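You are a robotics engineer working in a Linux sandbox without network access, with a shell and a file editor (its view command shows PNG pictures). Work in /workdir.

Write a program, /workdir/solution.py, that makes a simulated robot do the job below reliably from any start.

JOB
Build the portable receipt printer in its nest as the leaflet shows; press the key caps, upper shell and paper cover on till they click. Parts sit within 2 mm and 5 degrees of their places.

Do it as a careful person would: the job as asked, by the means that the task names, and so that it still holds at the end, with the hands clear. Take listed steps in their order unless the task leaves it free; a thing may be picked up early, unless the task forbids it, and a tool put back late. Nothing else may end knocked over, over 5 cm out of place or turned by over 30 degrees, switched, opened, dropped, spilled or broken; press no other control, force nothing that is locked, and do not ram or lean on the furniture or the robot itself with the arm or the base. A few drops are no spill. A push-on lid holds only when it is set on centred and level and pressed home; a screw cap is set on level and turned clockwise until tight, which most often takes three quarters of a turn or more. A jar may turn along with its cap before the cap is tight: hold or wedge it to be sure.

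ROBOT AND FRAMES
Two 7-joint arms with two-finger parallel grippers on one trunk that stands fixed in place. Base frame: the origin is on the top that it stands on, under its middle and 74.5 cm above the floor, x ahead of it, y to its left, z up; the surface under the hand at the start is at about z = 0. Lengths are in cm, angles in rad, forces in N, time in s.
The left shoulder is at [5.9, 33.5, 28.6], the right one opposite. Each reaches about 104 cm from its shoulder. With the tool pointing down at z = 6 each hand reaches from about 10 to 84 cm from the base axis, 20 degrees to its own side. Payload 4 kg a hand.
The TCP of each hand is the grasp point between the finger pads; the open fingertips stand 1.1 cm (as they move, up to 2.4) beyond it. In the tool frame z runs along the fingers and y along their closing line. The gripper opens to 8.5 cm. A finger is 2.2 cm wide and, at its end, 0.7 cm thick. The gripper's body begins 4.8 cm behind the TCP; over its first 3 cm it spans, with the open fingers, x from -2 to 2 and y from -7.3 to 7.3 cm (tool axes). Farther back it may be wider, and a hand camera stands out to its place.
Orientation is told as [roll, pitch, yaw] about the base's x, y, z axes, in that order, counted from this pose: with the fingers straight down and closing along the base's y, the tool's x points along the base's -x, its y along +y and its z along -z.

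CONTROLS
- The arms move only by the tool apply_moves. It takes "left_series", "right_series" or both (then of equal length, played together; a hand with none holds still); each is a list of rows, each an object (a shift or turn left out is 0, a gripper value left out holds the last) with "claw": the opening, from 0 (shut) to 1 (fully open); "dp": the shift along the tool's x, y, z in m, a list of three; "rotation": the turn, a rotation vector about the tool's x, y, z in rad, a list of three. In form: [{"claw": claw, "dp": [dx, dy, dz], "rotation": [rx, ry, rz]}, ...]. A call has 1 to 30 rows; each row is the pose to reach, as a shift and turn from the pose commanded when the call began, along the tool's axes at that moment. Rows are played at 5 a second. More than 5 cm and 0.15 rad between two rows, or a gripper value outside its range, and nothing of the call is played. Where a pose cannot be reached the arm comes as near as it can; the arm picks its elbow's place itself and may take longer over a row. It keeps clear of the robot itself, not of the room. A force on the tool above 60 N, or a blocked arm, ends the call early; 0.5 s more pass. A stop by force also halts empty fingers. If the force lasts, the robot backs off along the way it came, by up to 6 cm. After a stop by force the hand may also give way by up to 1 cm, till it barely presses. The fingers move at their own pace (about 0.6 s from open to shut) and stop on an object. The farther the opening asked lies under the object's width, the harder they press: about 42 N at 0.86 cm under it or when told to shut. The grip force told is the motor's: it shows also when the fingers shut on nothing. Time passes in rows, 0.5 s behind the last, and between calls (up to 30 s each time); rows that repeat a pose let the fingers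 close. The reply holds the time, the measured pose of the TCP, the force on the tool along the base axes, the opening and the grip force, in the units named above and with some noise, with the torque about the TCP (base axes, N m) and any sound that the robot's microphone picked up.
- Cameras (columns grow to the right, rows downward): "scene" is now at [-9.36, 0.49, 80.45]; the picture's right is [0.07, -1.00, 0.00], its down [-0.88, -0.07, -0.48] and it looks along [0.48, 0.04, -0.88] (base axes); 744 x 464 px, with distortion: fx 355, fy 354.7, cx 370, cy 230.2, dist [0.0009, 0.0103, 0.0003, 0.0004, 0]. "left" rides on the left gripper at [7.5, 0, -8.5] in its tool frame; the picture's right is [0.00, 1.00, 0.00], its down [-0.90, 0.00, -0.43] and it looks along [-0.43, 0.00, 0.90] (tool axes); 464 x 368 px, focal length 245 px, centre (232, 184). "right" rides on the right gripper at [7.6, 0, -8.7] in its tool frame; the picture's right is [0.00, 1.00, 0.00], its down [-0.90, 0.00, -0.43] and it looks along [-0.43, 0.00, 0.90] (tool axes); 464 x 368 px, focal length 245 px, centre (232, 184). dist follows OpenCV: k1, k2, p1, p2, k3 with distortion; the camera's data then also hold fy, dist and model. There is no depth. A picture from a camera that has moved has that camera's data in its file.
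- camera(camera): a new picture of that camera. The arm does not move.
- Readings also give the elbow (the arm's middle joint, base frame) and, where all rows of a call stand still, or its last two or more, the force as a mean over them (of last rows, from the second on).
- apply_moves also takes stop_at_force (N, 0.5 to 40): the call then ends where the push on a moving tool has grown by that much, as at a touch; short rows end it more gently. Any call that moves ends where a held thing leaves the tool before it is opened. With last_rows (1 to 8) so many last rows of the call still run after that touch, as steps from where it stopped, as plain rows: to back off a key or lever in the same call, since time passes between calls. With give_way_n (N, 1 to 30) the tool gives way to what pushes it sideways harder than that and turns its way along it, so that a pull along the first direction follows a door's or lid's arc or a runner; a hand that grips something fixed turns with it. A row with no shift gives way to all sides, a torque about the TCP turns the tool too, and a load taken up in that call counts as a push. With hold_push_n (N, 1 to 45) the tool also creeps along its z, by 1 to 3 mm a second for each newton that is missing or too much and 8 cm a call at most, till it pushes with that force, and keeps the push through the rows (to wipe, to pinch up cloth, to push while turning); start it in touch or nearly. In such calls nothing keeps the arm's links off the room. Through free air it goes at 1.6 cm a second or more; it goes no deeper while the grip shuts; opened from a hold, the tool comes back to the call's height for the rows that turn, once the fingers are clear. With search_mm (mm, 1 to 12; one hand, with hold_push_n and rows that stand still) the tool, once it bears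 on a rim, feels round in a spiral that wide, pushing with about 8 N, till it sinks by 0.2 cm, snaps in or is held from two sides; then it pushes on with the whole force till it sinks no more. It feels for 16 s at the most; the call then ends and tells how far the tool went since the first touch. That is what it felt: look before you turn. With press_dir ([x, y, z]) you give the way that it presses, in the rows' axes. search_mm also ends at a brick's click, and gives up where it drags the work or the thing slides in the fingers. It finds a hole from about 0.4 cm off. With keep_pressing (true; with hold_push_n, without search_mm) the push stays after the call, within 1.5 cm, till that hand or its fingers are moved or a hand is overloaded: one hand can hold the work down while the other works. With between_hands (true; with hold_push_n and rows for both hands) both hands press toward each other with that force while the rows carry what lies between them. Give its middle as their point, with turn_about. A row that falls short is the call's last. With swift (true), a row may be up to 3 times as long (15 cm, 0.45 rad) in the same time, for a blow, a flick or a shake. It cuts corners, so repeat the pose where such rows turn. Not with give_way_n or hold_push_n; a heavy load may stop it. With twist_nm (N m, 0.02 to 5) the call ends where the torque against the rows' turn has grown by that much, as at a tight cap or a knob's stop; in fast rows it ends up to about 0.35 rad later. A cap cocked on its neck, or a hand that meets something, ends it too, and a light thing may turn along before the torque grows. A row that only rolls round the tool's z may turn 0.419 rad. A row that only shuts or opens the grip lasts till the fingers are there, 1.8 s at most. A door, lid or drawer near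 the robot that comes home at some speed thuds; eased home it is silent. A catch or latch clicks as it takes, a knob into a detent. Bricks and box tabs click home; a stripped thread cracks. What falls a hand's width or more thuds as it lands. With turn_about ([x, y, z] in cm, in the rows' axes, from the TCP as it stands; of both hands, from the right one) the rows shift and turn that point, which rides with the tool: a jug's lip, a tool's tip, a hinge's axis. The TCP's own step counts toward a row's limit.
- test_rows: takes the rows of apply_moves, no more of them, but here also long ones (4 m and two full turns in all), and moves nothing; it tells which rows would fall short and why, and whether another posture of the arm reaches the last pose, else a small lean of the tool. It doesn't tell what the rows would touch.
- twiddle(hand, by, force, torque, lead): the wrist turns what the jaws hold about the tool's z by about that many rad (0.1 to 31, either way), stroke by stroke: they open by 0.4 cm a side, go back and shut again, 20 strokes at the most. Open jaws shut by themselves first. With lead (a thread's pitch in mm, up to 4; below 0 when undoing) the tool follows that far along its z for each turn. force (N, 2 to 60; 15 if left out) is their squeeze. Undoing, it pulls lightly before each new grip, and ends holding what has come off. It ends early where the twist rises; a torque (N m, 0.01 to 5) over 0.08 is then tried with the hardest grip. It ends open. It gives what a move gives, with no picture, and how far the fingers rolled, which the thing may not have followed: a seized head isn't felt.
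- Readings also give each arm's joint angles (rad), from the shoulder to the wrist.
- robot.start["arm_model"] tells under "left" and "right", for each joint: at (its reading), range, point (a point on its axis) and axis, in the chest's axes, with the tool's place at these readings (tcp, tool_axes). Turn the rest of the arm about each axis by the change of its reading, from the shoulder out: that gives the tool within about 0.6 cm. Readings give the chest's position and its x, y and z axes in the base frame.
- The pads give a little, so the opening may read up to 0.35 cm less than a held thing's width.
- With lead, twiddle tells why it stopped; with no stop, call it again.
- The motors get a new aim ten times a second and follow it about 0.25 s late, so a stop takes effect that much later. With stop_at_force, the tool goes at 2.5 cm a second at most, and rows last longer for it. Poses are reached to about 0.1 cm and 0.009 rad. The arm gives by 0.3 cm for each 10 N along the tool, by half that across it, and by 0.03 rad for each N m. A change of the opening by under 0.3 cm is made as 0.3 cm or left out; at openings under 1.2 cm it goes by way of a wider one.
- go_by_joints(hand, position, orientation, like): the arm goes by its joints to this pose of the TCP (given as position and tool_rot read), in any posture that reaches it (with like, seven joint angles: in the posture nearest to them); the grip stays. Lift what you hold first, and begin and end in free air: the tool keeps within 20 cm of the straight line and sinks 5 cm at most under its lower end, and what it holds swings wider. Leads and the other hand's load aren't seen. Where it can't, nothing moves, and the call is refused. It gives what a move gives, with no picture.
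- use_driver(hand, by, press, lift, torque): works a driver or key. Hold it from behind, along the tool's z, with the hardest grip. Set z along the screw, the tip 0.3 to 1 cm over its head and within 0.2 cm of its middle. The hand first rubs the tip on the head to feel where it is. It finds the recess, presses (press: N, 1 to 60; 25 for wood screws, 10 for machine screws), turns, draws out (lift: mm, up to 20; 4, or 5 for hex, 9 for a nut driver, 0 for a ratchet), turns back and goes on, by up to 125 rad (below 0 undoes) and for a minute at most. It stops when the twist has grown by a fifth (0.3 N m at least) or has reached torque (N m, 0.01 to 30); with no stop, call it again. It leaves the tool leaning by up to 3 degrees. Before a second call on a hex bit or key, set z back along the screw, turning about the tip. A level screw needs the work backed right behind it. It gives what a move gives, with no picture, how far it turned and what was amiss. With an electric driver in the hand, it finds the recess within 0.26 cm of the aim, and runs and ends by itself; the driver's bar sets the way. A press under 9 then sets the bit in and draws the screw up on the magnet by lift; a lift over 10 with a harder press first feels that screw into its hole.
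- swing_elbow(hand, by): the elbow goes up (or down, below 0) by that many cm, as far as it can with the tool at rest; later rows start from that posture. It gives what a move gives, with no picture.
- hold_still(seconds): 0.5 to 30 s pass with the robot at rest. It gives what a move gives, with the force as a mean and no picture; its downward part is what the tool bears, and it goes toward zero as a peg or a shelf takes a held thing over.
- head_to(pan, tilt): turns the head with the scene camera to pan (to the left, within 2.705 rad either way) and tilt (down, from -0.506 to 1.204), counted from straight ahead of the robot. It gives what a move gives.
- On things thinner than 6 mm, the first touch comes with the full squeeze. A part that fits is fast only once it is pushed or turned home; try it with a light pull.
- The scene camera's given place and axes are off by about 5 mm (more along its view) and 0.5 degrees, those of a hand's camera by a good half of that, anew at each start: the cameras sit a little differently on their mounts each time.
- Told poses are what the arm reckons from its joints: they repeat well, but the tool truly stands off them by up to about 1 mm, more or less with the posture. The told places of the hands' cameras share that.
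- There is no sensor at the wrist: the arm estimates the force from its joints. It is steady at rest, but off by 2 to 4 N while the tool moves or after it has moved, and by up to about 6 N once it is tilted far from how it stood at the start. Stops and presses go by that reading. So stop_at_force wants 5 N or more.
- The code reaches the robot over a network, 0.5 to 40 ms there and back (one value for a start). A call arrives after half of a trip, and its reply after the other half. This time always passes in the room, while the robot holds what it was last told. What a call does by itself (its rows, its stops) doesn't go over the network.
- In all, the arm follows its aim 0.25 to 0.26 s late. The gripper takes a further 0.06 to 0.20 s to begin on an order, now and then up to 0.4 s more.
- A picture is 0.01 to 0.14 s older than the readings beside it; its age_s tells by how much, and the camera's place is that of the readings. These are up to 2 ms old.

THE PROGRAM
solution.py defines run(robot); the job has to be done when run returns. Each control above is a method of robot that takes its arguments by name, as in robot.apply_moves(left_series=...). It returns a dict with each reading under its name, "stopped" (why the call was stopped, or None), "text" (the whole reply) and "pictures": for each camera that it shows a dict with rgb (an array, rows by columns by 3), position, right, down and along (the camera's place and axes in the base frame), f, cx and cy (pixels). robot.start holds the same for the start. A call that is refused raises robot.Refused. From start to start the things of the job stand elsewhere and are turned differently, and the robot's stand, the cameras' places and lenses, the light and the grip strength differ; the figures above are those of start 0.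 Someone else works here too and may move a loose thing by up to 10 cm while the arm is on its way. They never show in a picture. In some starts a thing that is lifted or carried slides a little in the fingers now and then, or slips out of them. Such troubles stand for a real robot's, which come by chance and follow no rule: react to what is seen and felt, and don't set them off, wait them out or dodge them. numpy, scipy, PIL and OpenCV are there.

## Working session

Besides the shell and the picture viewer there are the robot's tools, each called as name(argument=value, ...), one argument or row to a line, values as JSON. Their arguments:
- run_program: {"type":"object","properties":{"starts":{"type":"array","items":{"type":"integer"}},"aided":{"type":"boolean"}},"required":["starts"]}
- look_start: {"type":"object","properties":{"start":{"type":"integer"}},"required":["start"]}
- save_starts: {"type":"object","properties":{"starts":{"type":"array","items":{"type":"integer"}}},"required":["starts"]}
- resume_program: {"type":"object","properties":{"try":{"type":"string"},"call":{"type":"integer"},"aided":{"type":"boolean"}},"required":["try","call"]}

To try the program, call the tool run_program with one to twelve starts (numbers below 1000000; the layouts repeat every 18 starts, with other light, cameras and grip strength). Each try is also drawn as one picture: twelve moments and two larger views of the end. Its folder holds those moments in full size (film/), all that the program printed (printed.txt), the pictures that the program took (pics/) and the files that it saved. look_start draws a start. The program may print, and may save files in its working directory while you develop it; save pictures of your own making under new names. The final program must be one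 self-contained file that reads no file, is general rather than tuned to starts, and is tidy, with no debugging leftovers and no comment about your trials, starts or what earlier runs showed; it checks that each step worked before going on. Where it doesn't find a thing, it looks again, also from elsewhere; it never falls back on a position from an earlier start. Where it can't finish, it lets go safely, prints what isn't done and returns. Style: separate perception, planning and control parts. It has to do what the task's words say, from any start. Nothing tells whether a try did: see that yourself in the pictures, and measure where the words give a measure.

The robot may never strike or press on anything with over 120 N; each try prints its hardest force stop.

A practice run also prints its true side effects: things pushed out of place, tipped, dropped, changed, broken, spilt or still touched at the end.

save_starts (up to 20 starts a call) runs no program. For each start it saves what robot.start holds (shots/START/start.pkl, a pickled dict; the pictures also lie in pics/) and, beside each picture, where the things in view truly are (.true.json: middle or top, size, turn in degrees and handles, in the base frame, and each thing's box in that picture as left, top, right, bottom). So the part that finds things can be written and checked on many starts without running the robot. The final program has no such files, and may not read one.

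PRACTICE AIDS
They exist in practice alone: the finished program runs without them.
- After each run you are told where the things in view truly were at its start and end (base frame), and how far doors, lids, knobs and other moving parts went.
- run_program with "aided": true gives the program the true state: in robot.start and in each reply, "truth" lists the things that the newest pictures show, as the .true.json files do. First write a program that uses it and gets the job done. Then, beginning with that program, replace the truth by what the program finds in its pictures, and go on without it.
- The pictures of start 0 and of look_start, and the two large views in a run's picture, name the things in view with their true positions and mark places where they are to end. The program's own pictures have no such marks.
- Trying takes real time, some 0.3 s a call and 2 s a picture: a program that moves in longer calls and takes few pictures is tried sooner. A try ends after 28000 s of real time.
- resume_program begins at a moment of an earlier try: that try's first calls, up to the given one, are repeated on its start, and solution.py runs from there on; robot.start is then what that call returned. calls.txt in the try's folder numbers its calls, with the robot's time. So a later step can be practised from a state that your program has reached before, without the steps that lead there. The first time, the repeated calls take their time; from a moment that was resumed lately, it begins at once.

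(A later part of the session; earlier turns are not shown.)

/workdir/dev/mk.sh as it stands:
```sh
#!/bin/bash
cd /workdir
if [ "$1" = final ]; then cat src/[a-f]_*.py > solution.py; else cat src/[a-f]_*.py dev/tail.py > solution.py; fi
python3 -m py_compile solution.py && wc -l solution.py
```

```bash
cd /workdir && cat src/e_control.py; head -230 src/f_job.py
```

```text
# ======================================================================== control

class Arm:
    """Moves one arm and takes pictures with its camera. `readings` is shared with the other arm."""

    def __init__(self, robot, side, limb, readings):
        self.robot, self.side, self.limb, self.readings = robot, side, limb, readings
        self.mount = inverse(self.tool) @ told_camera(robot.start["pictures"][side])
        self.aim = self.tool        # the pose that the arm was last told to take; rows count from there
        self.load = None
        self.clicks = 0

    def reading(self, name):
        return np.array(self.readings[f"{self.side}_{name}"], float)

    @property
    def tool(self):
        roll, pitch, yaw = self.reading("tool_rot")
        return pose_at(*self.reading("position"), yaw, pitch, roll) @ FINGERS_DOWN

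    @property
    def opening(self):
        return float(self.reading("opening"))

    @property
    def sense(self):
        return 1 if self.side == "left" else -1

    @property
    def polar(self):
        """The arm's polar pose, with the winding counted as its last joint has it."""
        polar = self.limb.polar(self.tool)
        by_joint = PI - self.sense * self.reading("joint angles")[6]
        polar[3] = by_joint + wrapped(polar[3] - by_joint)
        return polar

    @property
    def spheres(self):
        return self.limb.spheres(self.tool, hand_spheres(self.opening, self.load), self.reading("elbow"))

    @property
    def floor(self):
        """The least height at which the TCP travels."""
        corners = placed(self.load.pose, SHAPES[self.load.name].corners) if self.load else np.zeros((1, 3))
        return CRUISE + max(fingertip(0), -(corners @ self.tool[2, :3]).min())

    def above(self, tool):
        return raised(tool, max(self.floor - tool[2, 3], 3.0))

    def series(self, steps):
        """The rows for (pose, opening) steps, with turns that go on growing past half a turn."""
        rows, turn = [], np.zeros(3)
        for pose, opening in steps:
            twist = twist_between(self.aim, pose)
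            turn = min((twist[3:] + 2 * PI * k * unit(twist[3:]) for k in (0, -1)), key=lambda t: np.linalg.norm(t - turn))
            if np.linalg.norm(turn) > 5.2:
                break
            rows.append({"dp": (twist[:3] / 100).tolist(), "rotation": turn.tolist()})
            if opening is not None:
                rows[-1]["claw"] = float(np.clip(opening / FULL_OPENING, 0, 1))
        return {f"{self.side}_series": rows}

    def order(self, control, goal=None, **arguments):
        """Calls one of the robot's controls, which may have a goal for the tool. Tells whether it ran to its end."""
        try:
            reply = control(**arguments)
        except self.robot.Refused as refusal:
            raise Trouble(f"the {self.side} arm refused a move ({refusal})") from None
        self.readings.update(reply)
        self.clicks += "snap" in reply["text"].partition("heard")[2]
        done = not reply["stopped"] and "out of reach" not in reply["text"]
        miss = twist_between(self.tool, self.tool if goal is None else goal)
        self.aim = twisted(self.tool, 0.75 * miss * (done and np.linalg.norm(miss[:3]) < 0.3))
        return done

    def play(self, steps, **options):
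        """Goes through (pose, opening) steps. Tells whether it got to the last one without a stop."""
        calls = [steps[k:k + 30] for k in range(0, len(steps), 30)]
        return all(self.order(self.robot.apply_moves, call[-1][0], **self.series(call), **options) for call in calls)

    def try_out(self, steps):
        """Whether the arm can go through the steps, and whether it can reach the last one at all."""
        try:
            text = self.robot.test_rows(**self.series(steps[::-1][::len(steps) // 30 + 1][::-1]))["text"]
        except self.robot.Refused:
            return True, True
        return "every row is in reach" in text, "no clear posture" not in text

    def go(self, *legs, **options):
        """Goes straight along each leg: (pose, longest step) or (pose, longest step, opening)."""
        steps, pose = [], self.aim
        for goal, step, *opening in legs:
            twist = twist_between(pose, goal)
            count = int(max(np.linalg.norm(twist[:3]) / step, np.linalg.norm(twist[3:]) / 0.135)) + 1
            steps += [(twisted(pose, twist * (k + 1) / count), opening[0] if opening else None) for k in range(count)]
            pose = goal
        return self.play(steps, **options)

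    def rise(self):
        """Goes straight up to the travelling height."""
        if self.tool[2, 3] < self.floor - 0.3:
            self.go((raised(self.aim, 1.2), 0.6), (self.above(self.aim), 2.5))

    def set_opening(self, opening):
        return self.play([(self.aim, opening)] * 2)

    def push(self, force, **options):
        """Presses straight down."""
        rows = self.series([(self.aim, None)] * (2 if options else 6))
        self.order(self.robot.apply_moves, **rows, hold_push_n=force, press_dir=(-self.aim[2, :3]).tolist(), **options)

    def raise_elbow(self):
        try:
            self.order(self.robot.swing_elbow, hand=self.side, by=30)
        except Trouble:
            pass

    def unwind(self):
        """Gets the upper arm out of a twisted posture, with the tool at a safe height. Tells whether there was one."""
        if abs(self.reading("joint angles")[2]) < 1.25:
            return False
        self.go((raised(self.tool, max(self.floor + 8 - self.tool[2, 3], 0)), 3))
        bearing, winding = self.polar[[0, 3]]
        like = [-self.sense * bearing, 0.4, 0.0, 1.6, 0.0, 1.3, self.sense * (PI - winding)]
        return self.order(self.robot.go_by_joints, hand=self.side, position=self.reading("position").tolist(),
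                          orientation=self.reading("tool_rot").tolist(), like=[float(angle) for angle in like])

    def look(self):
        view = View(self.robot.camera(camera=self.side)["pictures"][self.side], self.tool @ self.mount)
        view.hide_fingers(self.tool, self.opening)
        view.balance(self.tool[:3, 3], 20)
        return view


class Mover:
    """Takes the two arms about the room along the planner's ways."""

    def __init__(self, robot, planner):
        self.planner = planner
        readings = dict(robot.start)
        self.arms = {side: Arm(robot, side, planner.limbs[side], readings) for side in SIDES}

    def travel(self, arm, goal, opening=None, then=()):
        """Takes a clear way to the goal and the opening, if the arm can also go on through the steps that follow."""
        narrow = opening and min(arm.opening, opening)
        width, other_arm = narrow or arm.opening, self.arms[other_side(arm.side)].spheres
        tools = np.array([goal, *(tool for tool, _ in then)])
        if mutual_gaps(arm.limb.spheres(tools, hand_spheres(opening or width, arm.load)), other_arm).min() < 2.5:
            return False
        for _ in range(2):
            ways = self.planner.ways(arm.side, arm.polar, arm.limb.polar(goal), width, arm.load, arm.floor, other_arm)
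            for way in islice(ways, 0, 30, 5):
                steps = [(tool, narrow) for tool in way] + [(way[-1], opening)]
                playable, reachable = arm.try_out([*steps, *then])
                if playable:
                    return arm.play(steps)
                if not reachable:
                    break
            if not arm.unwind():
                break
        return False

    def make_room(self, arm, tools):
        """Parks the other arm, unless it is clear already of this one's work at and between the poses."""
        idle = self.arms[other_side(arm.side)]
        polar = [arm.polar] + [arm.limb.polar(tool) for tool in tools]
        sweep = np.concatenate([np.linspace(a, b, 6) for a, b in zip(polar, polar[1:])])
        busy = arm.limb.spheres(arm.limb.tools(sweep), OPEN_HAND).reshape(-1, 4)
        if mutual_gaps(idle.spheres, busy) < 9:
            self.park(idle, busy)

    def park(self, arm, busy):
        return any(polar_distance(polar, arm.polar) < 3 or self.travel(arm, arm.limb.tools(polar)[0])
                   for polar in self.planner.parking(arm.side, arm.polar, busy)[:8])

    def visit(self, arm, tool, opening=FULL_OPENING, then=(), later=()):
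        """Takes an empty hand to a pose, with the other arm out of its way there and at the `later` poses."""
        self.make_room(arm, [tool, *later])
        return self.travel(arm, tool, opening, then)

    def withdraw(self, point):
        """Takes both hands well away from a point of the bench."""
        for arm in self.arms.values():
            if np.linalg.norm(arm.tool[:2, 3] - point[:2]) < 30:
                self.park(arm, beads(point, point + [0, 0, 40], 14, 4))


# ======================================================================== the job

GOOD_FIT, CLEAR_FIT = 0.42, 0.5
LANDMARKS = ("nest", "upper shell", "lower shell", "board", "printer module", "battery")
# How far a thing may be from where it is expected: along and about the three axes.
IN_NEST = np.array([0.15, 0.15, 0.02, 0.002, 0.002, 0.012])
IN_SEAT = np.array([0.2, 0.2, 0.1, 0.01, 0.01, 0.03])
IN_HAND = np.array([0.25, 0.06, 0.15, 0.004, 0.04, 0.012])


class Lookout:
    """Keeps the places of the things up to date, and goes looking for those that are missing."""

    def __init__(self, robot, planner, mover):
        self.robot, self.planner, self.mover = robot, planner, mover
        self.things, self.bench = planner.things, planner.bench
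        self.seated = []
        self.sure = set()           # the things that a hand camera has seen where they are thought to be
        self.fallen = set()         # the parts that may not be standing level
        self.leads = {}             # other places where the head camera may have seen a thing
        self.overview = None

    @property
    def loose(self):
        return [name for name in STEPS if name in self.things and name not in self.seated]

    def around(self, point, reach, *skipped):
        """The things near a point, as (shape, pose) pairs."""
        return [(SHAPES[name], pose) for name, pose in self.things.items() if name not in (*skipped, "board rest")
                and np.linalg.norm(pose[:2, 3] - point[:2]) < reach + SHAPES[name].radius]

    def beside(self, name):
        return self.around(self.things[name][:3, 3], SHAPES[name].radius + 4, name)

    # ---- with the head camera

    def read_overview(self, picture):
        """Takes the things that have no place yet from a picture of the whole bench."""
        view = View(picture)
        view.hide_spheres(TRUNK)
        for arm in self.mover.arms.values():
            view.hide_spheres(np.concatenate([arm.spheres, arm.limb.column]))
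        view.balance(np.array([25.0, 0, 0]), 45)
        for name in SEARCH_ORDER:
            if name not in self.things and (name == "nest" or "nest" in self.things):
                finds = [find for find in sightings(view, name, self.things) if name not in STEPS or self.may_lie(name, find[1])]
                self.leads[name] = [pose[:3, 3] for _, pose in finds[:4]]
                if finds and finds[0][0] > (0.2 if name in STEPS else 0.25):
                    self.things[name] = finds[0][1]
            if name in TALL and name in self.things:
                view.hidden |= view.outlines([(SHAPES[name], self.things[name])])
            if name == TALL[-1] and "leaflet" in self.things:
                view.hidden |= view.outlines([(BACKGROUND, levelled(self.things["leaflet"], 0))])
        self.bench.add(view)
        self.overview = view

    def look_round(self, pan):
        self.robot.head_to(pan=float(pan), tilt=1.15)
        self.read_overview(self.robot.camera(camera="scene")["pictures"]["scene"])

    def survey(self):
        """Finds the nest and the room, measures how the hand cameras sit, and has a close look at each part."""
        self.read_overview(self.robot.start["pictures"]["scene"])
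        for arm in self.mover.arms.values():
            arm.raise_elbow()
        for pan in (0.0, 0.9, -0.9):
            if "nest" not in self.things:
                self.look_round(pan)
        if "nest" not in self.things:
            raise Trouble("the nest is nowhere to be seen")
        self.bench.supports += list(placed(self.things["nest"], [(-30, 20, 0), (30, 20, 0)]))
        for arm in self.mover.arms.values():
            self.calibrate(arm)
        if not any("nest" in self.sure or self.inspect_nest() for _ in range(4)):
            raise Trouble("the nest can't be made out")
        for name in sorted(STEPS, key=lambda name: name not in self.things):
            if name not in self.sure:
                self.find(name)

    # ---- with the hand cameras

    def views_round(self, arm, point, height, dearest):
        """Pictures of a point from three sides, if the hand can take them all at a cost below the given one."""
        windings = (1.4, PI, 2 * PI - 1.4)[::1 if arm.polar[3] < PI else -1]
        choices = [self.planner.viewpoints(arm.side, point, height + rise, winding) for winding, rise in zip(windings, (0, 7.5, 0))]
        if not all(tools and tools[0][0] < dearest for tools in choices):
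            return []
        return [arm.look() for tools in choices if any(self.mover.visit(arm, tool) for _, tool in tools[:3])]

    def calibrate(self, arm):
        """Finds how the hand's camera sits, from three views of a large thing."""
        for name in (name for name in LANDMARKS if name in self.things):
            views = self.views_round(arm, self.things[name][:3, 3], 9.5, 4)
            if len(views) < 3:
                continue
            twist, found = calibrate(views, SHAPES[name], self.things[name], 0.3 if name == "nest" else PI, self.beside(name))
            if found.quality > 0.55:
                arm.mount = twisted(arm.mount, twist)
                self.settle(name, found.pose)
                if name == "nest" and facing(views, found.pose) is not found.pose:
                    self.things["nest"] = facing(views, found.pose)
                    self.things["leaflet"] = leaflet_pose(self.overview, self.things["nest"])
                self.refresh(views[1])
                return

    def inspect_nest(self):
        shape, guess = SHAPES["nest"], self.things["nest"]
        view = self.view_of(guess[:3, 3])
        found = view and best_fit(view, shape, matches(view, shape, guess, 2.5, 0.2), self.beside("nest"))
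        if found and found.quality > CLEAR_FIT:
            self.settle("nest", levelled(found.pose, 0.0))
        return "nest" in self.sure

    def settle(self, name, pose):
        """Notes where a hand camera has seen a thing. The first such thing shows how far the head camera is off."""
        if not self.sure and name in self.things:
            error = (pose - self.things[name])[:3, 3] * [1, 1, 0]
            self.things.update({other: shifted(place, error) for other, place in self.things.items()})
            self.overview.camera = shifted(self.overview.camera, error)
        self.things[name] = pose
        self.sure.add(name)
        self.bench.supports.append(pose[:3, 3])
        if name == "board" and pose[2, 3] > 1 and "board rest" not in self.things:
            self.things["board rest"] = raised(pose, -pose[2, 3])

    def may_lie(self, name, pose):
        """Whether there is room for a thing at a pose. The leaflet's pictures and its lower edge can look like parts."""
        x, y, _ = placed(inverse(levelled(self.things["leaflet"], 0)), pose[:3, 3])
        return (y < (14 if abs(x) > 22 else -1.5)
                and all(thing_gap(name, pose, other, self.things[other]) > -0.35 for other in self.sure - {name} if other in self.things))

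    def spot(self, view, name, point, reach=12.0):
        """Looks in a picture for a loose thing near a point, and notes its pose. Tells how well it fits, else 0."""
        shape, others = SHAPES[name], self.around(point, reach + 4, name, *set(STEPS) - self.sure)
        fits = [best_fit(view, shape, search(view, shape, point, reach, others), others)]
        if name in self.things:
            fits.append(best_fit(view, shape, [(1.0, self.things[name])], others))
        if name in self.sure and name in self.things:
            fits += [found for found in [fit(view, shape, self.things[name], others)] if offset(shape, self.things[name], found.pose)[0] < 0.4]
        fits = [found for found in fits if found.quality > CLEAR_FIT and found.count > 9
                and view.share(shape, found.pose) > 0.45 and self.may_lie(name, found.pose)]
        best = max(fits, key=lambda found: found.quality, default=Fit(None, 0.0, 0))
        if fits:
            self.settle(name, best.pose)
        return best.quality

    def refresh(self, view, skip=None):
        """Checks the loose things that should be in full view, and follows those that have been moved."""
        self.bench.add(view)
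        for name in (*self.loose, "cradle"):
            shape, pose = SHAPES[name], self.things.get(name)
            if name in (skip, *self.fallen) or pose is None or view.share(shape, pose) < 0.9 or view.depth(pose[:3, 3]) > 30:
                continue
            if name not in self.sure or fit(view, shape, pose, self.beside(name)).quality < GOOD_FIT:
                if not self.spot(view, name, pose[:3, 3], 12.0 if name in self.sure else 4.0):
                    self.sure.discard(name)

    def has_moved(self, view, name):
        shape, pose = SHAPES[name], self.things[name]
        found = fit(view, shape, pose, self.beside(name))
        return found.quality < 0.3 or np.abs(placed(found.pose, shape.corners) - placed(pose, shape.corners)).max() > 0.25

    def view_of(self, point):
        """A picture of a point of the bench from the hand that gets there best. One that is there already turns."""
        choices = []
        for arm in self.mover.arms.values():
            distance, winding = np.linalg.norm(arm.tool[:2, 3] - point[:2]), arm.polar[3]
            winding += np.copysign(2.0, PI - winding) * (distance < 7)
            choices += [(cost + 0.04 * distance, arm, tool) for cost, tool in self.planner.viewpoints(arm.side, point, 15, winding)[:3]]
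        for _, arm, tool in sorted(choices, key=first):
            if self.mover.visit(arm, tool):
                return arm.look()

    def haunts(self, name):
        """Points at which to look for a part: where it was, where the head camera may see it, and then everywhere."""
        last = self.things.get(name, self.things["nest"])[:3, 3]
        if name in self.things:
            yield from (last, last)
            del self.things[name]
        for pan in (None, np.arctan2(last[1], last[0] + 16)):
            if pan is not None:
                self.mover.withdraw(last)
                self.look_round(pan)
            yield from (point for point in self.leads.pop(name, []) if np.linalg.norm(point - last) > 4)
            self.things.pop(name, None)
        yield from self.planner.sweep(last)

    def lose(self, name):
        """Notes that a part has fallen or been knocked, near where it was."""
        self.sure.discard(name)
        self.fallen.add(name)

    def examine(self, name, point, reach):
        """Finds from three sides how a part lies that may have toppled, or come to rest on other things."""
        shape, views = SHAPES[name], []
        top = self.planner.top_near(point, reach + shape.radius, name)
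        arms = sorted(self.mover.arms.values(), key=lambda arm: np.linalg.norm(arm.tool[:2, 3] - point[:2]))
        for dearest, arm in product((4, np.inf), arms):
            views += self.views_round(arm, point, max(top + 6, 9.5), dearest) if len(views) < 2 else []
        found = len(views) > 1 and any_pose(views, shape, point, reach, top, self.around(point, reach + 4, name))
        if not found or found.quality < GOOD_FIT:
            return False
        level = levelled(found.pose, min(shape.rests, key=lambda rest: abs(rest - found.pose[2, 3])))
        if np.abs(placed(level, shape.corners) - placed(found.pose, shape.corners))[:, 2].max() < 0.3:
            self.fallen.discard(name)
        self.things[name] = found.pose if name in self.fallen else level
        self.sure.add(name)
        return True

    def retrieve(self, view, name, point, quality, dropped_here):
        """Makes sure of a fallen part, which the picture shows standing level with the given quality."""
        shape = SHAPES[name]
        if quality and (quality > 0.65 and len(shape.lies) == 1 or not self.examine(name, self.things[name][:3, 3], 1.0)):
            self.fallen.discard(name)
        if quality or dropped_here and self.examine(name, point, 2.5 + 0.2 * shape.radius):
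            return True
        finds = search(view, shape, point, 14.0, self.around(point, 18, name))
        return bool(finds) and finds[0][0] > 0.25 and self.examine(name, finds[0][1][:3, 3], 1.5)

    def find(self, name):
        """Looks for a loose part till a hand camera has seen it clearly."""
        self.sure.discard(name)
        for count, point in enumerate(self.haunts(name)):
            view = self.view_of(point)
            if view:
                found = self.spot(view, name, point, 14.0)
                self.refresh(view, name)
                if self.retrieve(view, name, point, found, count == 0) if name in self.fallen else found:
```

```bash
cd /workdir && tail -n +231 src/f_job.py
```

```text
                    return True
        return False

    # ---- at the nest

    def in_hand(self, arm):
        """The arm's load as it is known, or as a picture shows it where it has clearly slid in the fingers."""
        name, pose, grip = arm.load
        shape, expected = SHAPES[name], arm.tool @ pose
        if shape.radius < 4 or shape.clear:     # such a part shows too few edges between the fingers
            return arm.load
        view, others, tips = arm.look(), self.around(expected[:3, 3], 12), arm.tool @ pose_at(z=fingertip(grip.width))
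        for doubt, least in ((1.0, 0.55), (2.5, 0.6)):
            found = fit(view, shape, expected, others, doubt * IN_HAND, tips)
            if found.quality > least and found.count > 40:
                shift, angle = offset(shape, expected, found.pose)
                return Load(name, inverse(arm.tool) @ found.pose, grip) if shift > 0.25 or angle > 0.04 else arm.load
        return arm.load

    def align(self, view, *bodies):
        """Measures the nest together with all that is in it. The bodies, (shape, pose) pairs, may hide some of that."""
        nest, group = self.things["nest"], ["nest", *self.seated]
        riders = [(SHAPES[name], self.things[name]) for name in self.seated]
        found = fit(view, SHAPES["nest"], nest, [*bodies, *self.around(nest[:3, 3], 14, *group)], IN_NEST, riders=riders)
        if found.quality > GOOD_FIT:
            change = levelled(found.pose, nest[2, 3]) @ inverse(nest)
            self.things.update({name: change @ self.things[name] for name in group})

    def measure_host(self, view, host):
        self.align(view)
        found = fit(view, SHAPES[host], self.things[host], self.beside(host), 0.4 * IN_NEST)
        if found.quality > GOOD_FIT and found.count > 50:
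            self.things[host] = levelled(found.pose, self.things[host][2, 3])

    def in_seat(self, view, name, turn):
        """Whether a part that has been let go is in its seat; None where the picture doesn't tell."""
        shape, seat = SHAPES[name], SHAPES[name].seat
        self.align(view, (shape, self.things.pop(name)))
        self.things[name] = wanted = self.things[seat.host] @ seat.pose @ turn
        if seat.lead > shape.top:       # sunk in a bay, it shows no edges but only its bright top
            top = placed(wanted, [(x * shape.half[0], 0, shape.top) for x in (-0.6, 0, 0.6)])
            return True if sample(view.balanced, view.project(top)).min() > 0.7 else None
        found = fit(view, shape, wanted, self.beside(name), IN_SEAT)
        if found.quality < 0.58 * found.count / (found.count + 4) or found.count < 8:
            return False if found.quality < 0.5 and found.count > 60 else None
        shift, angle = offset(shape, wanted, found.pose)
        fits = shift < 0.3 and angle < 0.08
        self.things[name] = levelled(found.pose, wanted[2, 3]) if fits else found.pose
        return fits

    def confirm(self, arm, name, turn):
        """Checks a part that was felt to go home. It is believed to be there unless it is seen to be elsewhere."""
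        view, point = arm.look(), self.things[name][:3, 3]
        verdict = self.in_seat(view, name, turn)
        if verdict is None:
            view = self.view_of(point) or view
            verdict = self.in_seat(view, name, turn)
        if verdict is None:
            verdict = not self.spot(view, name, point, 14.0) or np.linalg.norm(self.things[name][:3, 3] - point) < 0.3
        return verdict


class Job:
    """Mounts the parts one by one."""

    def __init__(self, robot):
        self.things = {}
        self.planner = Planner(robot.start, self.things)
        self.mover = Mover(robot, self.planner)
        self.lookout = Lookout(robot, self.planner, self.mover)
        self.arms, self.seated = self.mover.arms, self.lookout.seated
        self.busy_side = None
        self.previewed = None, None

    # ---- choosing what to do

    def plans(self, name, due):
        """The plans for a part, the best first. Only one that is due goes to its seat."""
        def cost(plan):
            arm = self.arms[plan.side]
            return plan.cost + 0.2 * abs(arm.limb.polar(plan.pick)[3] - arm.polar[3]) + (plan.side != self.busy_side)

        seatings = self.planner.seatings(name) if due else []
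        plans = self.planner.direct(name, self.things[name], seatings)
        if min(map(cost, plans), default=np.inf) > 8 and (seatings or not due):
            plans += [plan._replace(cost=plan.cost + 4) for plan in self.planner.staged(name, seatings)]
        best = {}
        for plan in sorted(plans, key=cost):
            best.setdefault((plan.side, plan.pick.tobytes()), plan)
        return list(best.values())[:8]

    def next_part(self, name):
        """The part to take in hand now: the one that is due, or one that is in its way."""
        for other in self.lookout.loose:
            if other != name and thing_gap(name, self.planner.seat_of(name), other, self.things[other]) < 0.3:
                return other
        if not self.plans(name, True):
            for gap, other in self.planner.neighbours(name, self.lookout.loose):
                if gap < 4 and self.plans(other, False):
                    return other
        return name

    # ---- taking a part

    def prepared(self, plan):
        """Whether a part's host has been measured by the hand that is to seat it, held much as it will be then."""
        side, put = self.previewed
        return not plan.final or (side == plan.side and np.linalg.norm(twist_between(put, plan.goal @ plan.hold)[3:]) < 0.8)

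    def prepare(self, name, plan):
        arm, put = self.arms[plan.side], plan.goal @ plan.hold
        if not self.prepared(plan) and self.mover.visit(arm, arm.above(raised(put, 3.0)), later=[arm.above(plan.pick)]):
            self.lookout.measure_host(arm.look(), SHAPES[name].seat.host)
            self.previewed = plan.side, put
        return self.prepared(plan)

    def approach(self, name, due):
        """Brings the fingers close over the part and makes sure how it lies. Gives the plan for it."""
        seen_from, self.previewed = None, (None, None)
        for _ in range(6):
            plans = self.plans(name, due)
            for plan in plans:
                arm = self.arms[plan.side]
                twist = twist_between(arm.tool, arm.above(plan.pick))
                if (seen_from is arm and np.linalg.norm(twist[:3]) < 2.0 and np.linalg.norm(twist[3:]) < 0.25
                        and plan.cost < plans[0].cost + 2 and self.prepared(plan)):
                    return plan
            for plan in plans:
                arm = self.arms[plan.side]
                hover, later = arm.above(plan.pick), [arm.above(plan.goal @ plan.hold)]
                opening = self.planner.widest(plan.side, hover, plan.opening)
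                if self.prepare(name, plan) and self.mover.visit(arm, hover, opening, [(plan.pick, plan.opening)], later):
                    break
                self.planner.failures.append(plan.pick)
            else:
                raise Trouble(f"no hand can get at the {name}")
            self.busy_side = arm.side
            if name in self.lookout.fallen:
                return plan
            view = arm.look()
            seen_from = arm if self.lookout.spot(view, name, self.things[name][:3, 3]) else None
            self.lookout.refresh(view, name)
            if not seen_from and not self.lookout.find(name):
                break
        raise Trouble(f"the {name} is not where it was seen")

    def take(self, name, plan):
        arm, top = self.arms[plan.side], placed(self.things[name], SHAPES[name].corners)[:, 2].max()
        clearance = top + 0.8 - ground_gap(plan.pick, plan.opening)
        arm.go((arm.above(plan.pick), 2), (raised(plan.pick, max(clearance, 2.5)), 1.2, plan.opening))
        self.planner.failures.append(plan.pick)
        if name not in self.lookout.fallen and self.lookout.has_moved(arm.look(), name):
            raise Trouble(f"the {name} has moved")
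        if not arm.go((plan.pick, 0.5), stop_at_force=8):
            self.lookout.lose(name)
            raise Trouble(f"the fingers met something beside the {name}")
        arm.set_opening(plan.grip.width - 0.9)
        if not -0.45 < arm.opening - plan.grip.width < 0.25:
            arm.set_opening(plan.opening)
            self.lookout.lose(name)
            raise Trouble(f"the fingers did not close on the {name} as they should")
        self.planner.failures.pop()
        self.lookout.fallen.discard(name)
        off = twist_between(plan.pick, arm.tool) * [1, 0, 1, 0, 1, 0]
        arm.load = Load(name, inverse(twisted(plan.hold, off)), plan.grip)
        del self.things[name]
        arm.rise()
        self.check_load(arm)

    def check_load(self, arm):
        if arm.opening < arm.load.grip.width - 0.55 or "left the" in (arm.readings["stopped"] or ""):
            name = arm.load.name
            self.things[name], arm.load = levelled(arm.tool @ arm.load.pose, 0.0), None
            self.lookout.lose(name)
            raise Trouble(f"the {name} slipped out of the fingers")

    def carry(self, arm, hover, put):
        """Takes the part in the hand to a pose from which it can go on to `put`. Tells whether it got there."""
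        self.mover.make_room(arm, [hover, arm.above(put)])
        arrived = self.mover.travel(arm, hover, then=[(arm.above(put), None), (put, None)])
        self.check_load(arm)
        return arrived

    # ---- putting it down

    def let_go(self, arm, spare):
        name, pose, grip = arm.load
        self.things[name], arm.load = arm.tool @ pose, None
        hover = arm.above(arm.aim)
        arm.go((arm.aim, 1, max(grip.width + spare, 1.3)), (raised(arm.aim, 1.2), 0.7), (hover, 2.5), (hover, 1, FULL_OPENING))

    def set_down(self, arm):
        """Sets the part in the hand down on the bench; one that is due where it can be taken on to its seat."""
        name, pose, grip = arm.load
        held = [Plan(0.0, arm.side, grip, inverse(pose), arm.opening, arm.tool, None, False)]
        seatings = self.planner.seatings(name) if name == STEPS[len(self.seated)] else []
        plans = self.planner.via_bench(name, held, seatings) or self.planner.via_bench(name, held)
        for plan in plans[:8]:
            put = plan.goal @ plan.hold
            if self.carry(arm, arm.above(put), put):
                arm.go((raised(put, 2.0), 1.5), (raised(put, 1.2), 0.4))
                if not arm.go((raised(put, -0.8), 0.25), stop_at_force=6):
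                    self.let_go(arm, 1.0)
                    self.things[name] = levelled(plan.goal, 0.0)
                    if plan.goal[2, 2] < 0.995 or plan.goal[2, 3] > 0.3:
                        self.lookout.lose(name)
                    return
                arm.rise()
        raise Trouble(f"there is no way to set the {name} down")

    def free_hands(self):
        """Lifts the hands clear, and sets down what they hold."""
        for arm in self.arms.values():
            try:
                arm.rise()
                if arm.load:
                    self.check_load(arm)
                    self.set_down(arm)
            except Trouble:
                pass

    # ---- seating it

    def line_up(self, arm, turn):
        """Brings the part up to the nest and checks how it sits in the hand; gives the tool's pose that seats it."""
        name, pose, grip = arm.load
        goal = raised(self.planner.seat_of(name) @ turn, grip.release)
        put = goal @ inverse(pose)
        if not any(self.carry(arm, porch, put) for porch in self.planner.porches(arm.side, arm.load, arm.tool, arm.above(put))):
            raise Trouble(f"there is no way to bring the {name} to its place")
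        arm.load = self.lookout.in_hand(arm)
        return goal @ inverse(arm.load.pose)

    def lower_into(self, arm, put, search):
        """Lowers the part into its guides, feeling for them if it lands on a rim. Tells whether it went home."""
        seat, release, clicks = SHAPES[arm.load.name].seat, arm.load.grip.release, arm.clicks
        gate = seat.lead - release
        slack = 0.35 if seat.press or seat.clicks else max(0.28, 0.35 * gate)
        least = arm.floor - CRUISE + self.planner.top_near(put[:3, 3], 14 + SHAPES[arm.load.name].radius) + 0.8
        entry = raised(put, max(least - put[2, 3], gate + 0.8))

        def deep():
            return arm.tool[2, 3] - put[2, 3] < slack

        def home():
            return arm.clicks > clicks if seat.clicks else deep()

        arm.go((entry, 2.5), (entry, 1), (entry, 1), (raised(put, gate + 0.8), 1.5), (raised(put, gate + 0.4), 0.25))
        self.check_load(arm)
        arm.go((raised(put, gate + 0.3), 0.2), (raised(put, 0 if release else -0.6), 0.2), stop_at_force=6)
        self.check_load(arm)
        if not home() and deep():
            arm.push(12)
        if not home():
            arm.push(16 if seat.clicks else 8, search_mm=search)
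        self.check_load(arm)
        return home()

    def press_home(self, arm, name):
        """Presses on a part with shut fingers. Tells whether it clicked."""
        spot, clicks = placed(self.things[name], SHAPES[name].seat.press), arm.clicks
        tips = placed(arm.aim, [(x, 0, fingertip(0)) for x in (-1.1, 1.1)])
        tool = shifted(arm.aim, spot - [*tips.mean(0)[:2], tips[:, 2].min()])
        arm.go((arm.above(tool), 3, 0.0), (raised(tool, 1.0), 1.5))
        arm.go((raised(tool, -0.5), 0.25), stop_at_force=6)
        for force in (20, 30, 42):
            if arm.clicks == clicks:
                arm.push(force)
        arm.rise()
        arm.set_opening(FULL_OPENING)
        return arm.clicks > clicks

    def insert(self, name, plan):
        arm, seat = self.arms[plan.side], SHAPES[name].seat
        turn, clicks = pose_at(yaw=heading(plan.goal) - heading(self.planner.seat_of(name))), arm.clicks
        for search in (3, 6):
            if self.lower_into(arm, self.line_up(arm, turn), search):
                break
            arm.rise()
        else:
            raise Trouble(f"the {name} does not go into its place")
        self.let_go(arm, 0.5)
        if seat.press and arm.clicks == clicks and not self.press_home(arm, name):
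            self.lookout.lose(name)
            raise Trouble(f"the {name} does not click")
        if not self.lookout.confirm(arm, name, turn) and arm.clicks == clicks:
            self.lookout.lose(name)
            raise Trouble(f"the {name} did not stay in its place")
        self.seated.append(name)

    # ---- the whole

    def settled(self, name):
        """Counts a part as mounted that needs no press and has come to lie in its seat."""
        seat, home = SHAPES[name].seat, self.planner.seat_near(name)
        if home is not None and not seat.clicks and not seat.press:
            self.things[name] = levelled(self.things[name], home[2, 3])
            self.lookout.fallen.discard(name)
            self.seated.append(name)
        return name in self.seated

    def mount(self, name):
        """Tries to get a part into its seat till it is there."""
        troubles = []
        self.planner.failures.clear()
        for _ in range(12):
            try:
                if name not in self.lookout.sure and not self.lookout.find(name):
                    raise Missing(f"the {name} is nowhere to be seen")
                if self.settled(name):
                    return
                part = self.next_part(name)
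                plan = self.approach(part, part == name)
                self.take(part, plan)
                if plan.final:
                    return self.insert(name, plan)
                self.set_down(self.arms[plan.side])
            except Trouble as trouble:
                troubles.append(trouble)
                self.free_hands()
                if sum(isinstance(t, Missing) for t in troubles) > 1 or any(arm.load for arm in self.arms.values()):
                    break
        raise troubles[-1] if troubles else Trouble(f"the {name} could not be brought to its place")

    def run(self):
        try:
            self.lookout.survey()
            for name in STEPS:
                self.mount(name)
        except Trouble as trouble:
            print(f"Stopped: {trouble}. Not mounted: {', '.join(STEPS[len(self.seated):])}.")
        if "nest" in self.things:
            self.mover.withdraw(self.things["nest"][:3, 3])


def run(robot):
    Job(robot).run()
```

```bash
cd /workdir && bash dev/mk.sh && cat dev/sum.sh dev/show.sh && cat /tmp/t10.py && cat dev/data.py dev/lib.py
```

```text
2221 solution.py
#!/bin/bash
# summary of a batch
for d in /workdir/runs/$1_*; do echo "== $(basename $d) $(tail -1 $d/log.txt)"; awk '/^====/{s=$0} /TROUBLE|SLID|confirmed.*False|searc=|REFUSED|Traceback|Error|lowered False|limit at|left the|thud/{print "   ", s, "|", substr($0,1,170)}' $d/log.txt | head -${2:-12}; done
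#!/bin/bash
# show.sh RUN from to
sed -n "/==== $2/,/==== $3/p" /workdir/runs/$1*/log.txt | grep -v "picture" | cut -c1-${W:-190} | sed 's/ j -\?[0-9.]* -\?[0-9.]* -\?[0-9.]* -\?[0-9.]*//; s/stopped in row [0-9]* ([a-z]* hand)://; s/  */ /g'
exec(open('/workdir/dev/data.py').read())
R=load('022_start169')
name='jack'; sh=SHAPES[name]
views=[view_of(R[k]) for k in (16,17,19)]
th=R[16]['things']; others=[(SHAPES[n],th[n]) for n in ('nest','lower shell')]
t=time.process_time(); f=any_pose(views,sh,np.array([20,10,0.]),2.7,3.0,others); print(f, placed(f.pose,sh.middle), time.process_time()-t)
ims=[draw(v,sh,f.pose,others,half=2.5,size=330) for v in views]
R=load('023_start167'); sh=SHAPES['lower shell']
views=[view_of(R[k]) for k in (31,32)]; others=[(SHAPES['nest'],R[31]['things']['nest'])]
t=time.process_time(); f=any_pose(views,sh,np.array([14,23,0.]),4,1.7,others); print(f, placed(f.pose,sh.middle), time.process_time()-t)
ims+=[draw(v,sh,f.pose,others,size=330) for v in views]
grid_save(ims,3)
exec(open('/workdir/dev/lib.py').read())
def load(run): return pickle.load(open(glob.glob('/workdir/runs/%s*/views.pkl'%run)[0],'rb'))
def view_of(r):
    if r['mount'] is None or np.shape(r['mount'])==(6,):
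        V=View(r['pic']); V.camera=twisted(V.camera,r['mount'] if r['mount'] is not None else np.zeros(6))
    else: V=View(r['pic'],r['tool']@r['mount'])
    V.hide_fingers(r['tool'],r['opening']); V.balance(r['tool'][:3,3],20); return V
import pickle,json,glob,time,sys
for _f in sorted(glob.glob('/workdir/src/[a-f]_*.py')): exec(compile(open(_f).read(),_f,'exec'))
np.set_printoptions(precision=3,suppress=True,linewidth=150)
NAMES={'grey lower shell':'lower shell','blue battery pack':'battery','charging jack':'jack','yellow-labelled printer module':'printer module','green control board':'board','display module':'display','white paper roll':'roll','green key cap':'green cap','red key cap':'red cap','orange upper shell':'upper shell','smoked paper cover':'cover','leaflet':'leaflet','roll cradle':'cradle','black parts bin':'black bin','yellow parts bin':'yellow bin','board rest':'board rest','nest':'nest'}
def true_pose(t):
    n=NAMES[t['name']]; c=t['centre']; y=np.radians(t['yaw']); sh=SHAPES[n]
    if n=='leaflet': return pose_at(c[0],c[1],0,y)@pose_at(0,-9.5,0,roll=sh.lean)
    return sh.lying(c[0],c[1],y,(1.4 if c[2]>1.5 else 0) if n=='board' else max(0,round(c[2]-1.5,1)) if n=='roll' else 0)
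def tool_pose(p,R):
    T=np.eye(4); T[:3,:3]=R; T[:3,3]=p; return T
def draw(view,shape,pose,others=(),half=None,size=400,gamma=0.7):
    c=placed(pose,shape.middle); u,w=view.project(c); half=half or np.linalg.norm(shape.half)*1.25; k=size/(2*half*view.focal[0]/view.depth(c))
    M=np.array([[k,0,size/2-k*u],[0,k,size/2-k*w]])
    im=(255*(view.rgb.clip(0,255)/255.)**gamma).astype(np.uint8); im[...,2]=np.where(view.hidden>0,np.minimum(255,im[...,2].astype(int)+50),im[...,2])
    im=cv2.warpAffine(im,M,(size,size),flags=cv2.INTER_CUBIC)
    e=Edges([view],[(shape,pose)],others,2)
    if e.count:
        o,f=e.peaks()
        for p,oo,ff in zip(view.project(e.points)@M[:,:2].T+M[:,2],o,f):
            cv2.circle(im,tuple(np.round(p*8).astype(int).tolist()),10,(0,255,0) if ff and abs(oo)<0.8 else (255,0,255),-1,cv2.LINE_AA,3)
    return im
def grid_save(ims,cols,out='/tmp/m0.png'):
    ims=list(ims)+[ims[0]*0]*(-len(ims)%cols)
    cv2.imwrite(out,np.concatenate([np.concatenate(ims[i:i+cols],1) for i in range(0,len(ims),cols)])[...,::-1])
def label(im,t): cv2.putText(im,t,(3,14),0,0.45,(255,255,0),1); return im
```

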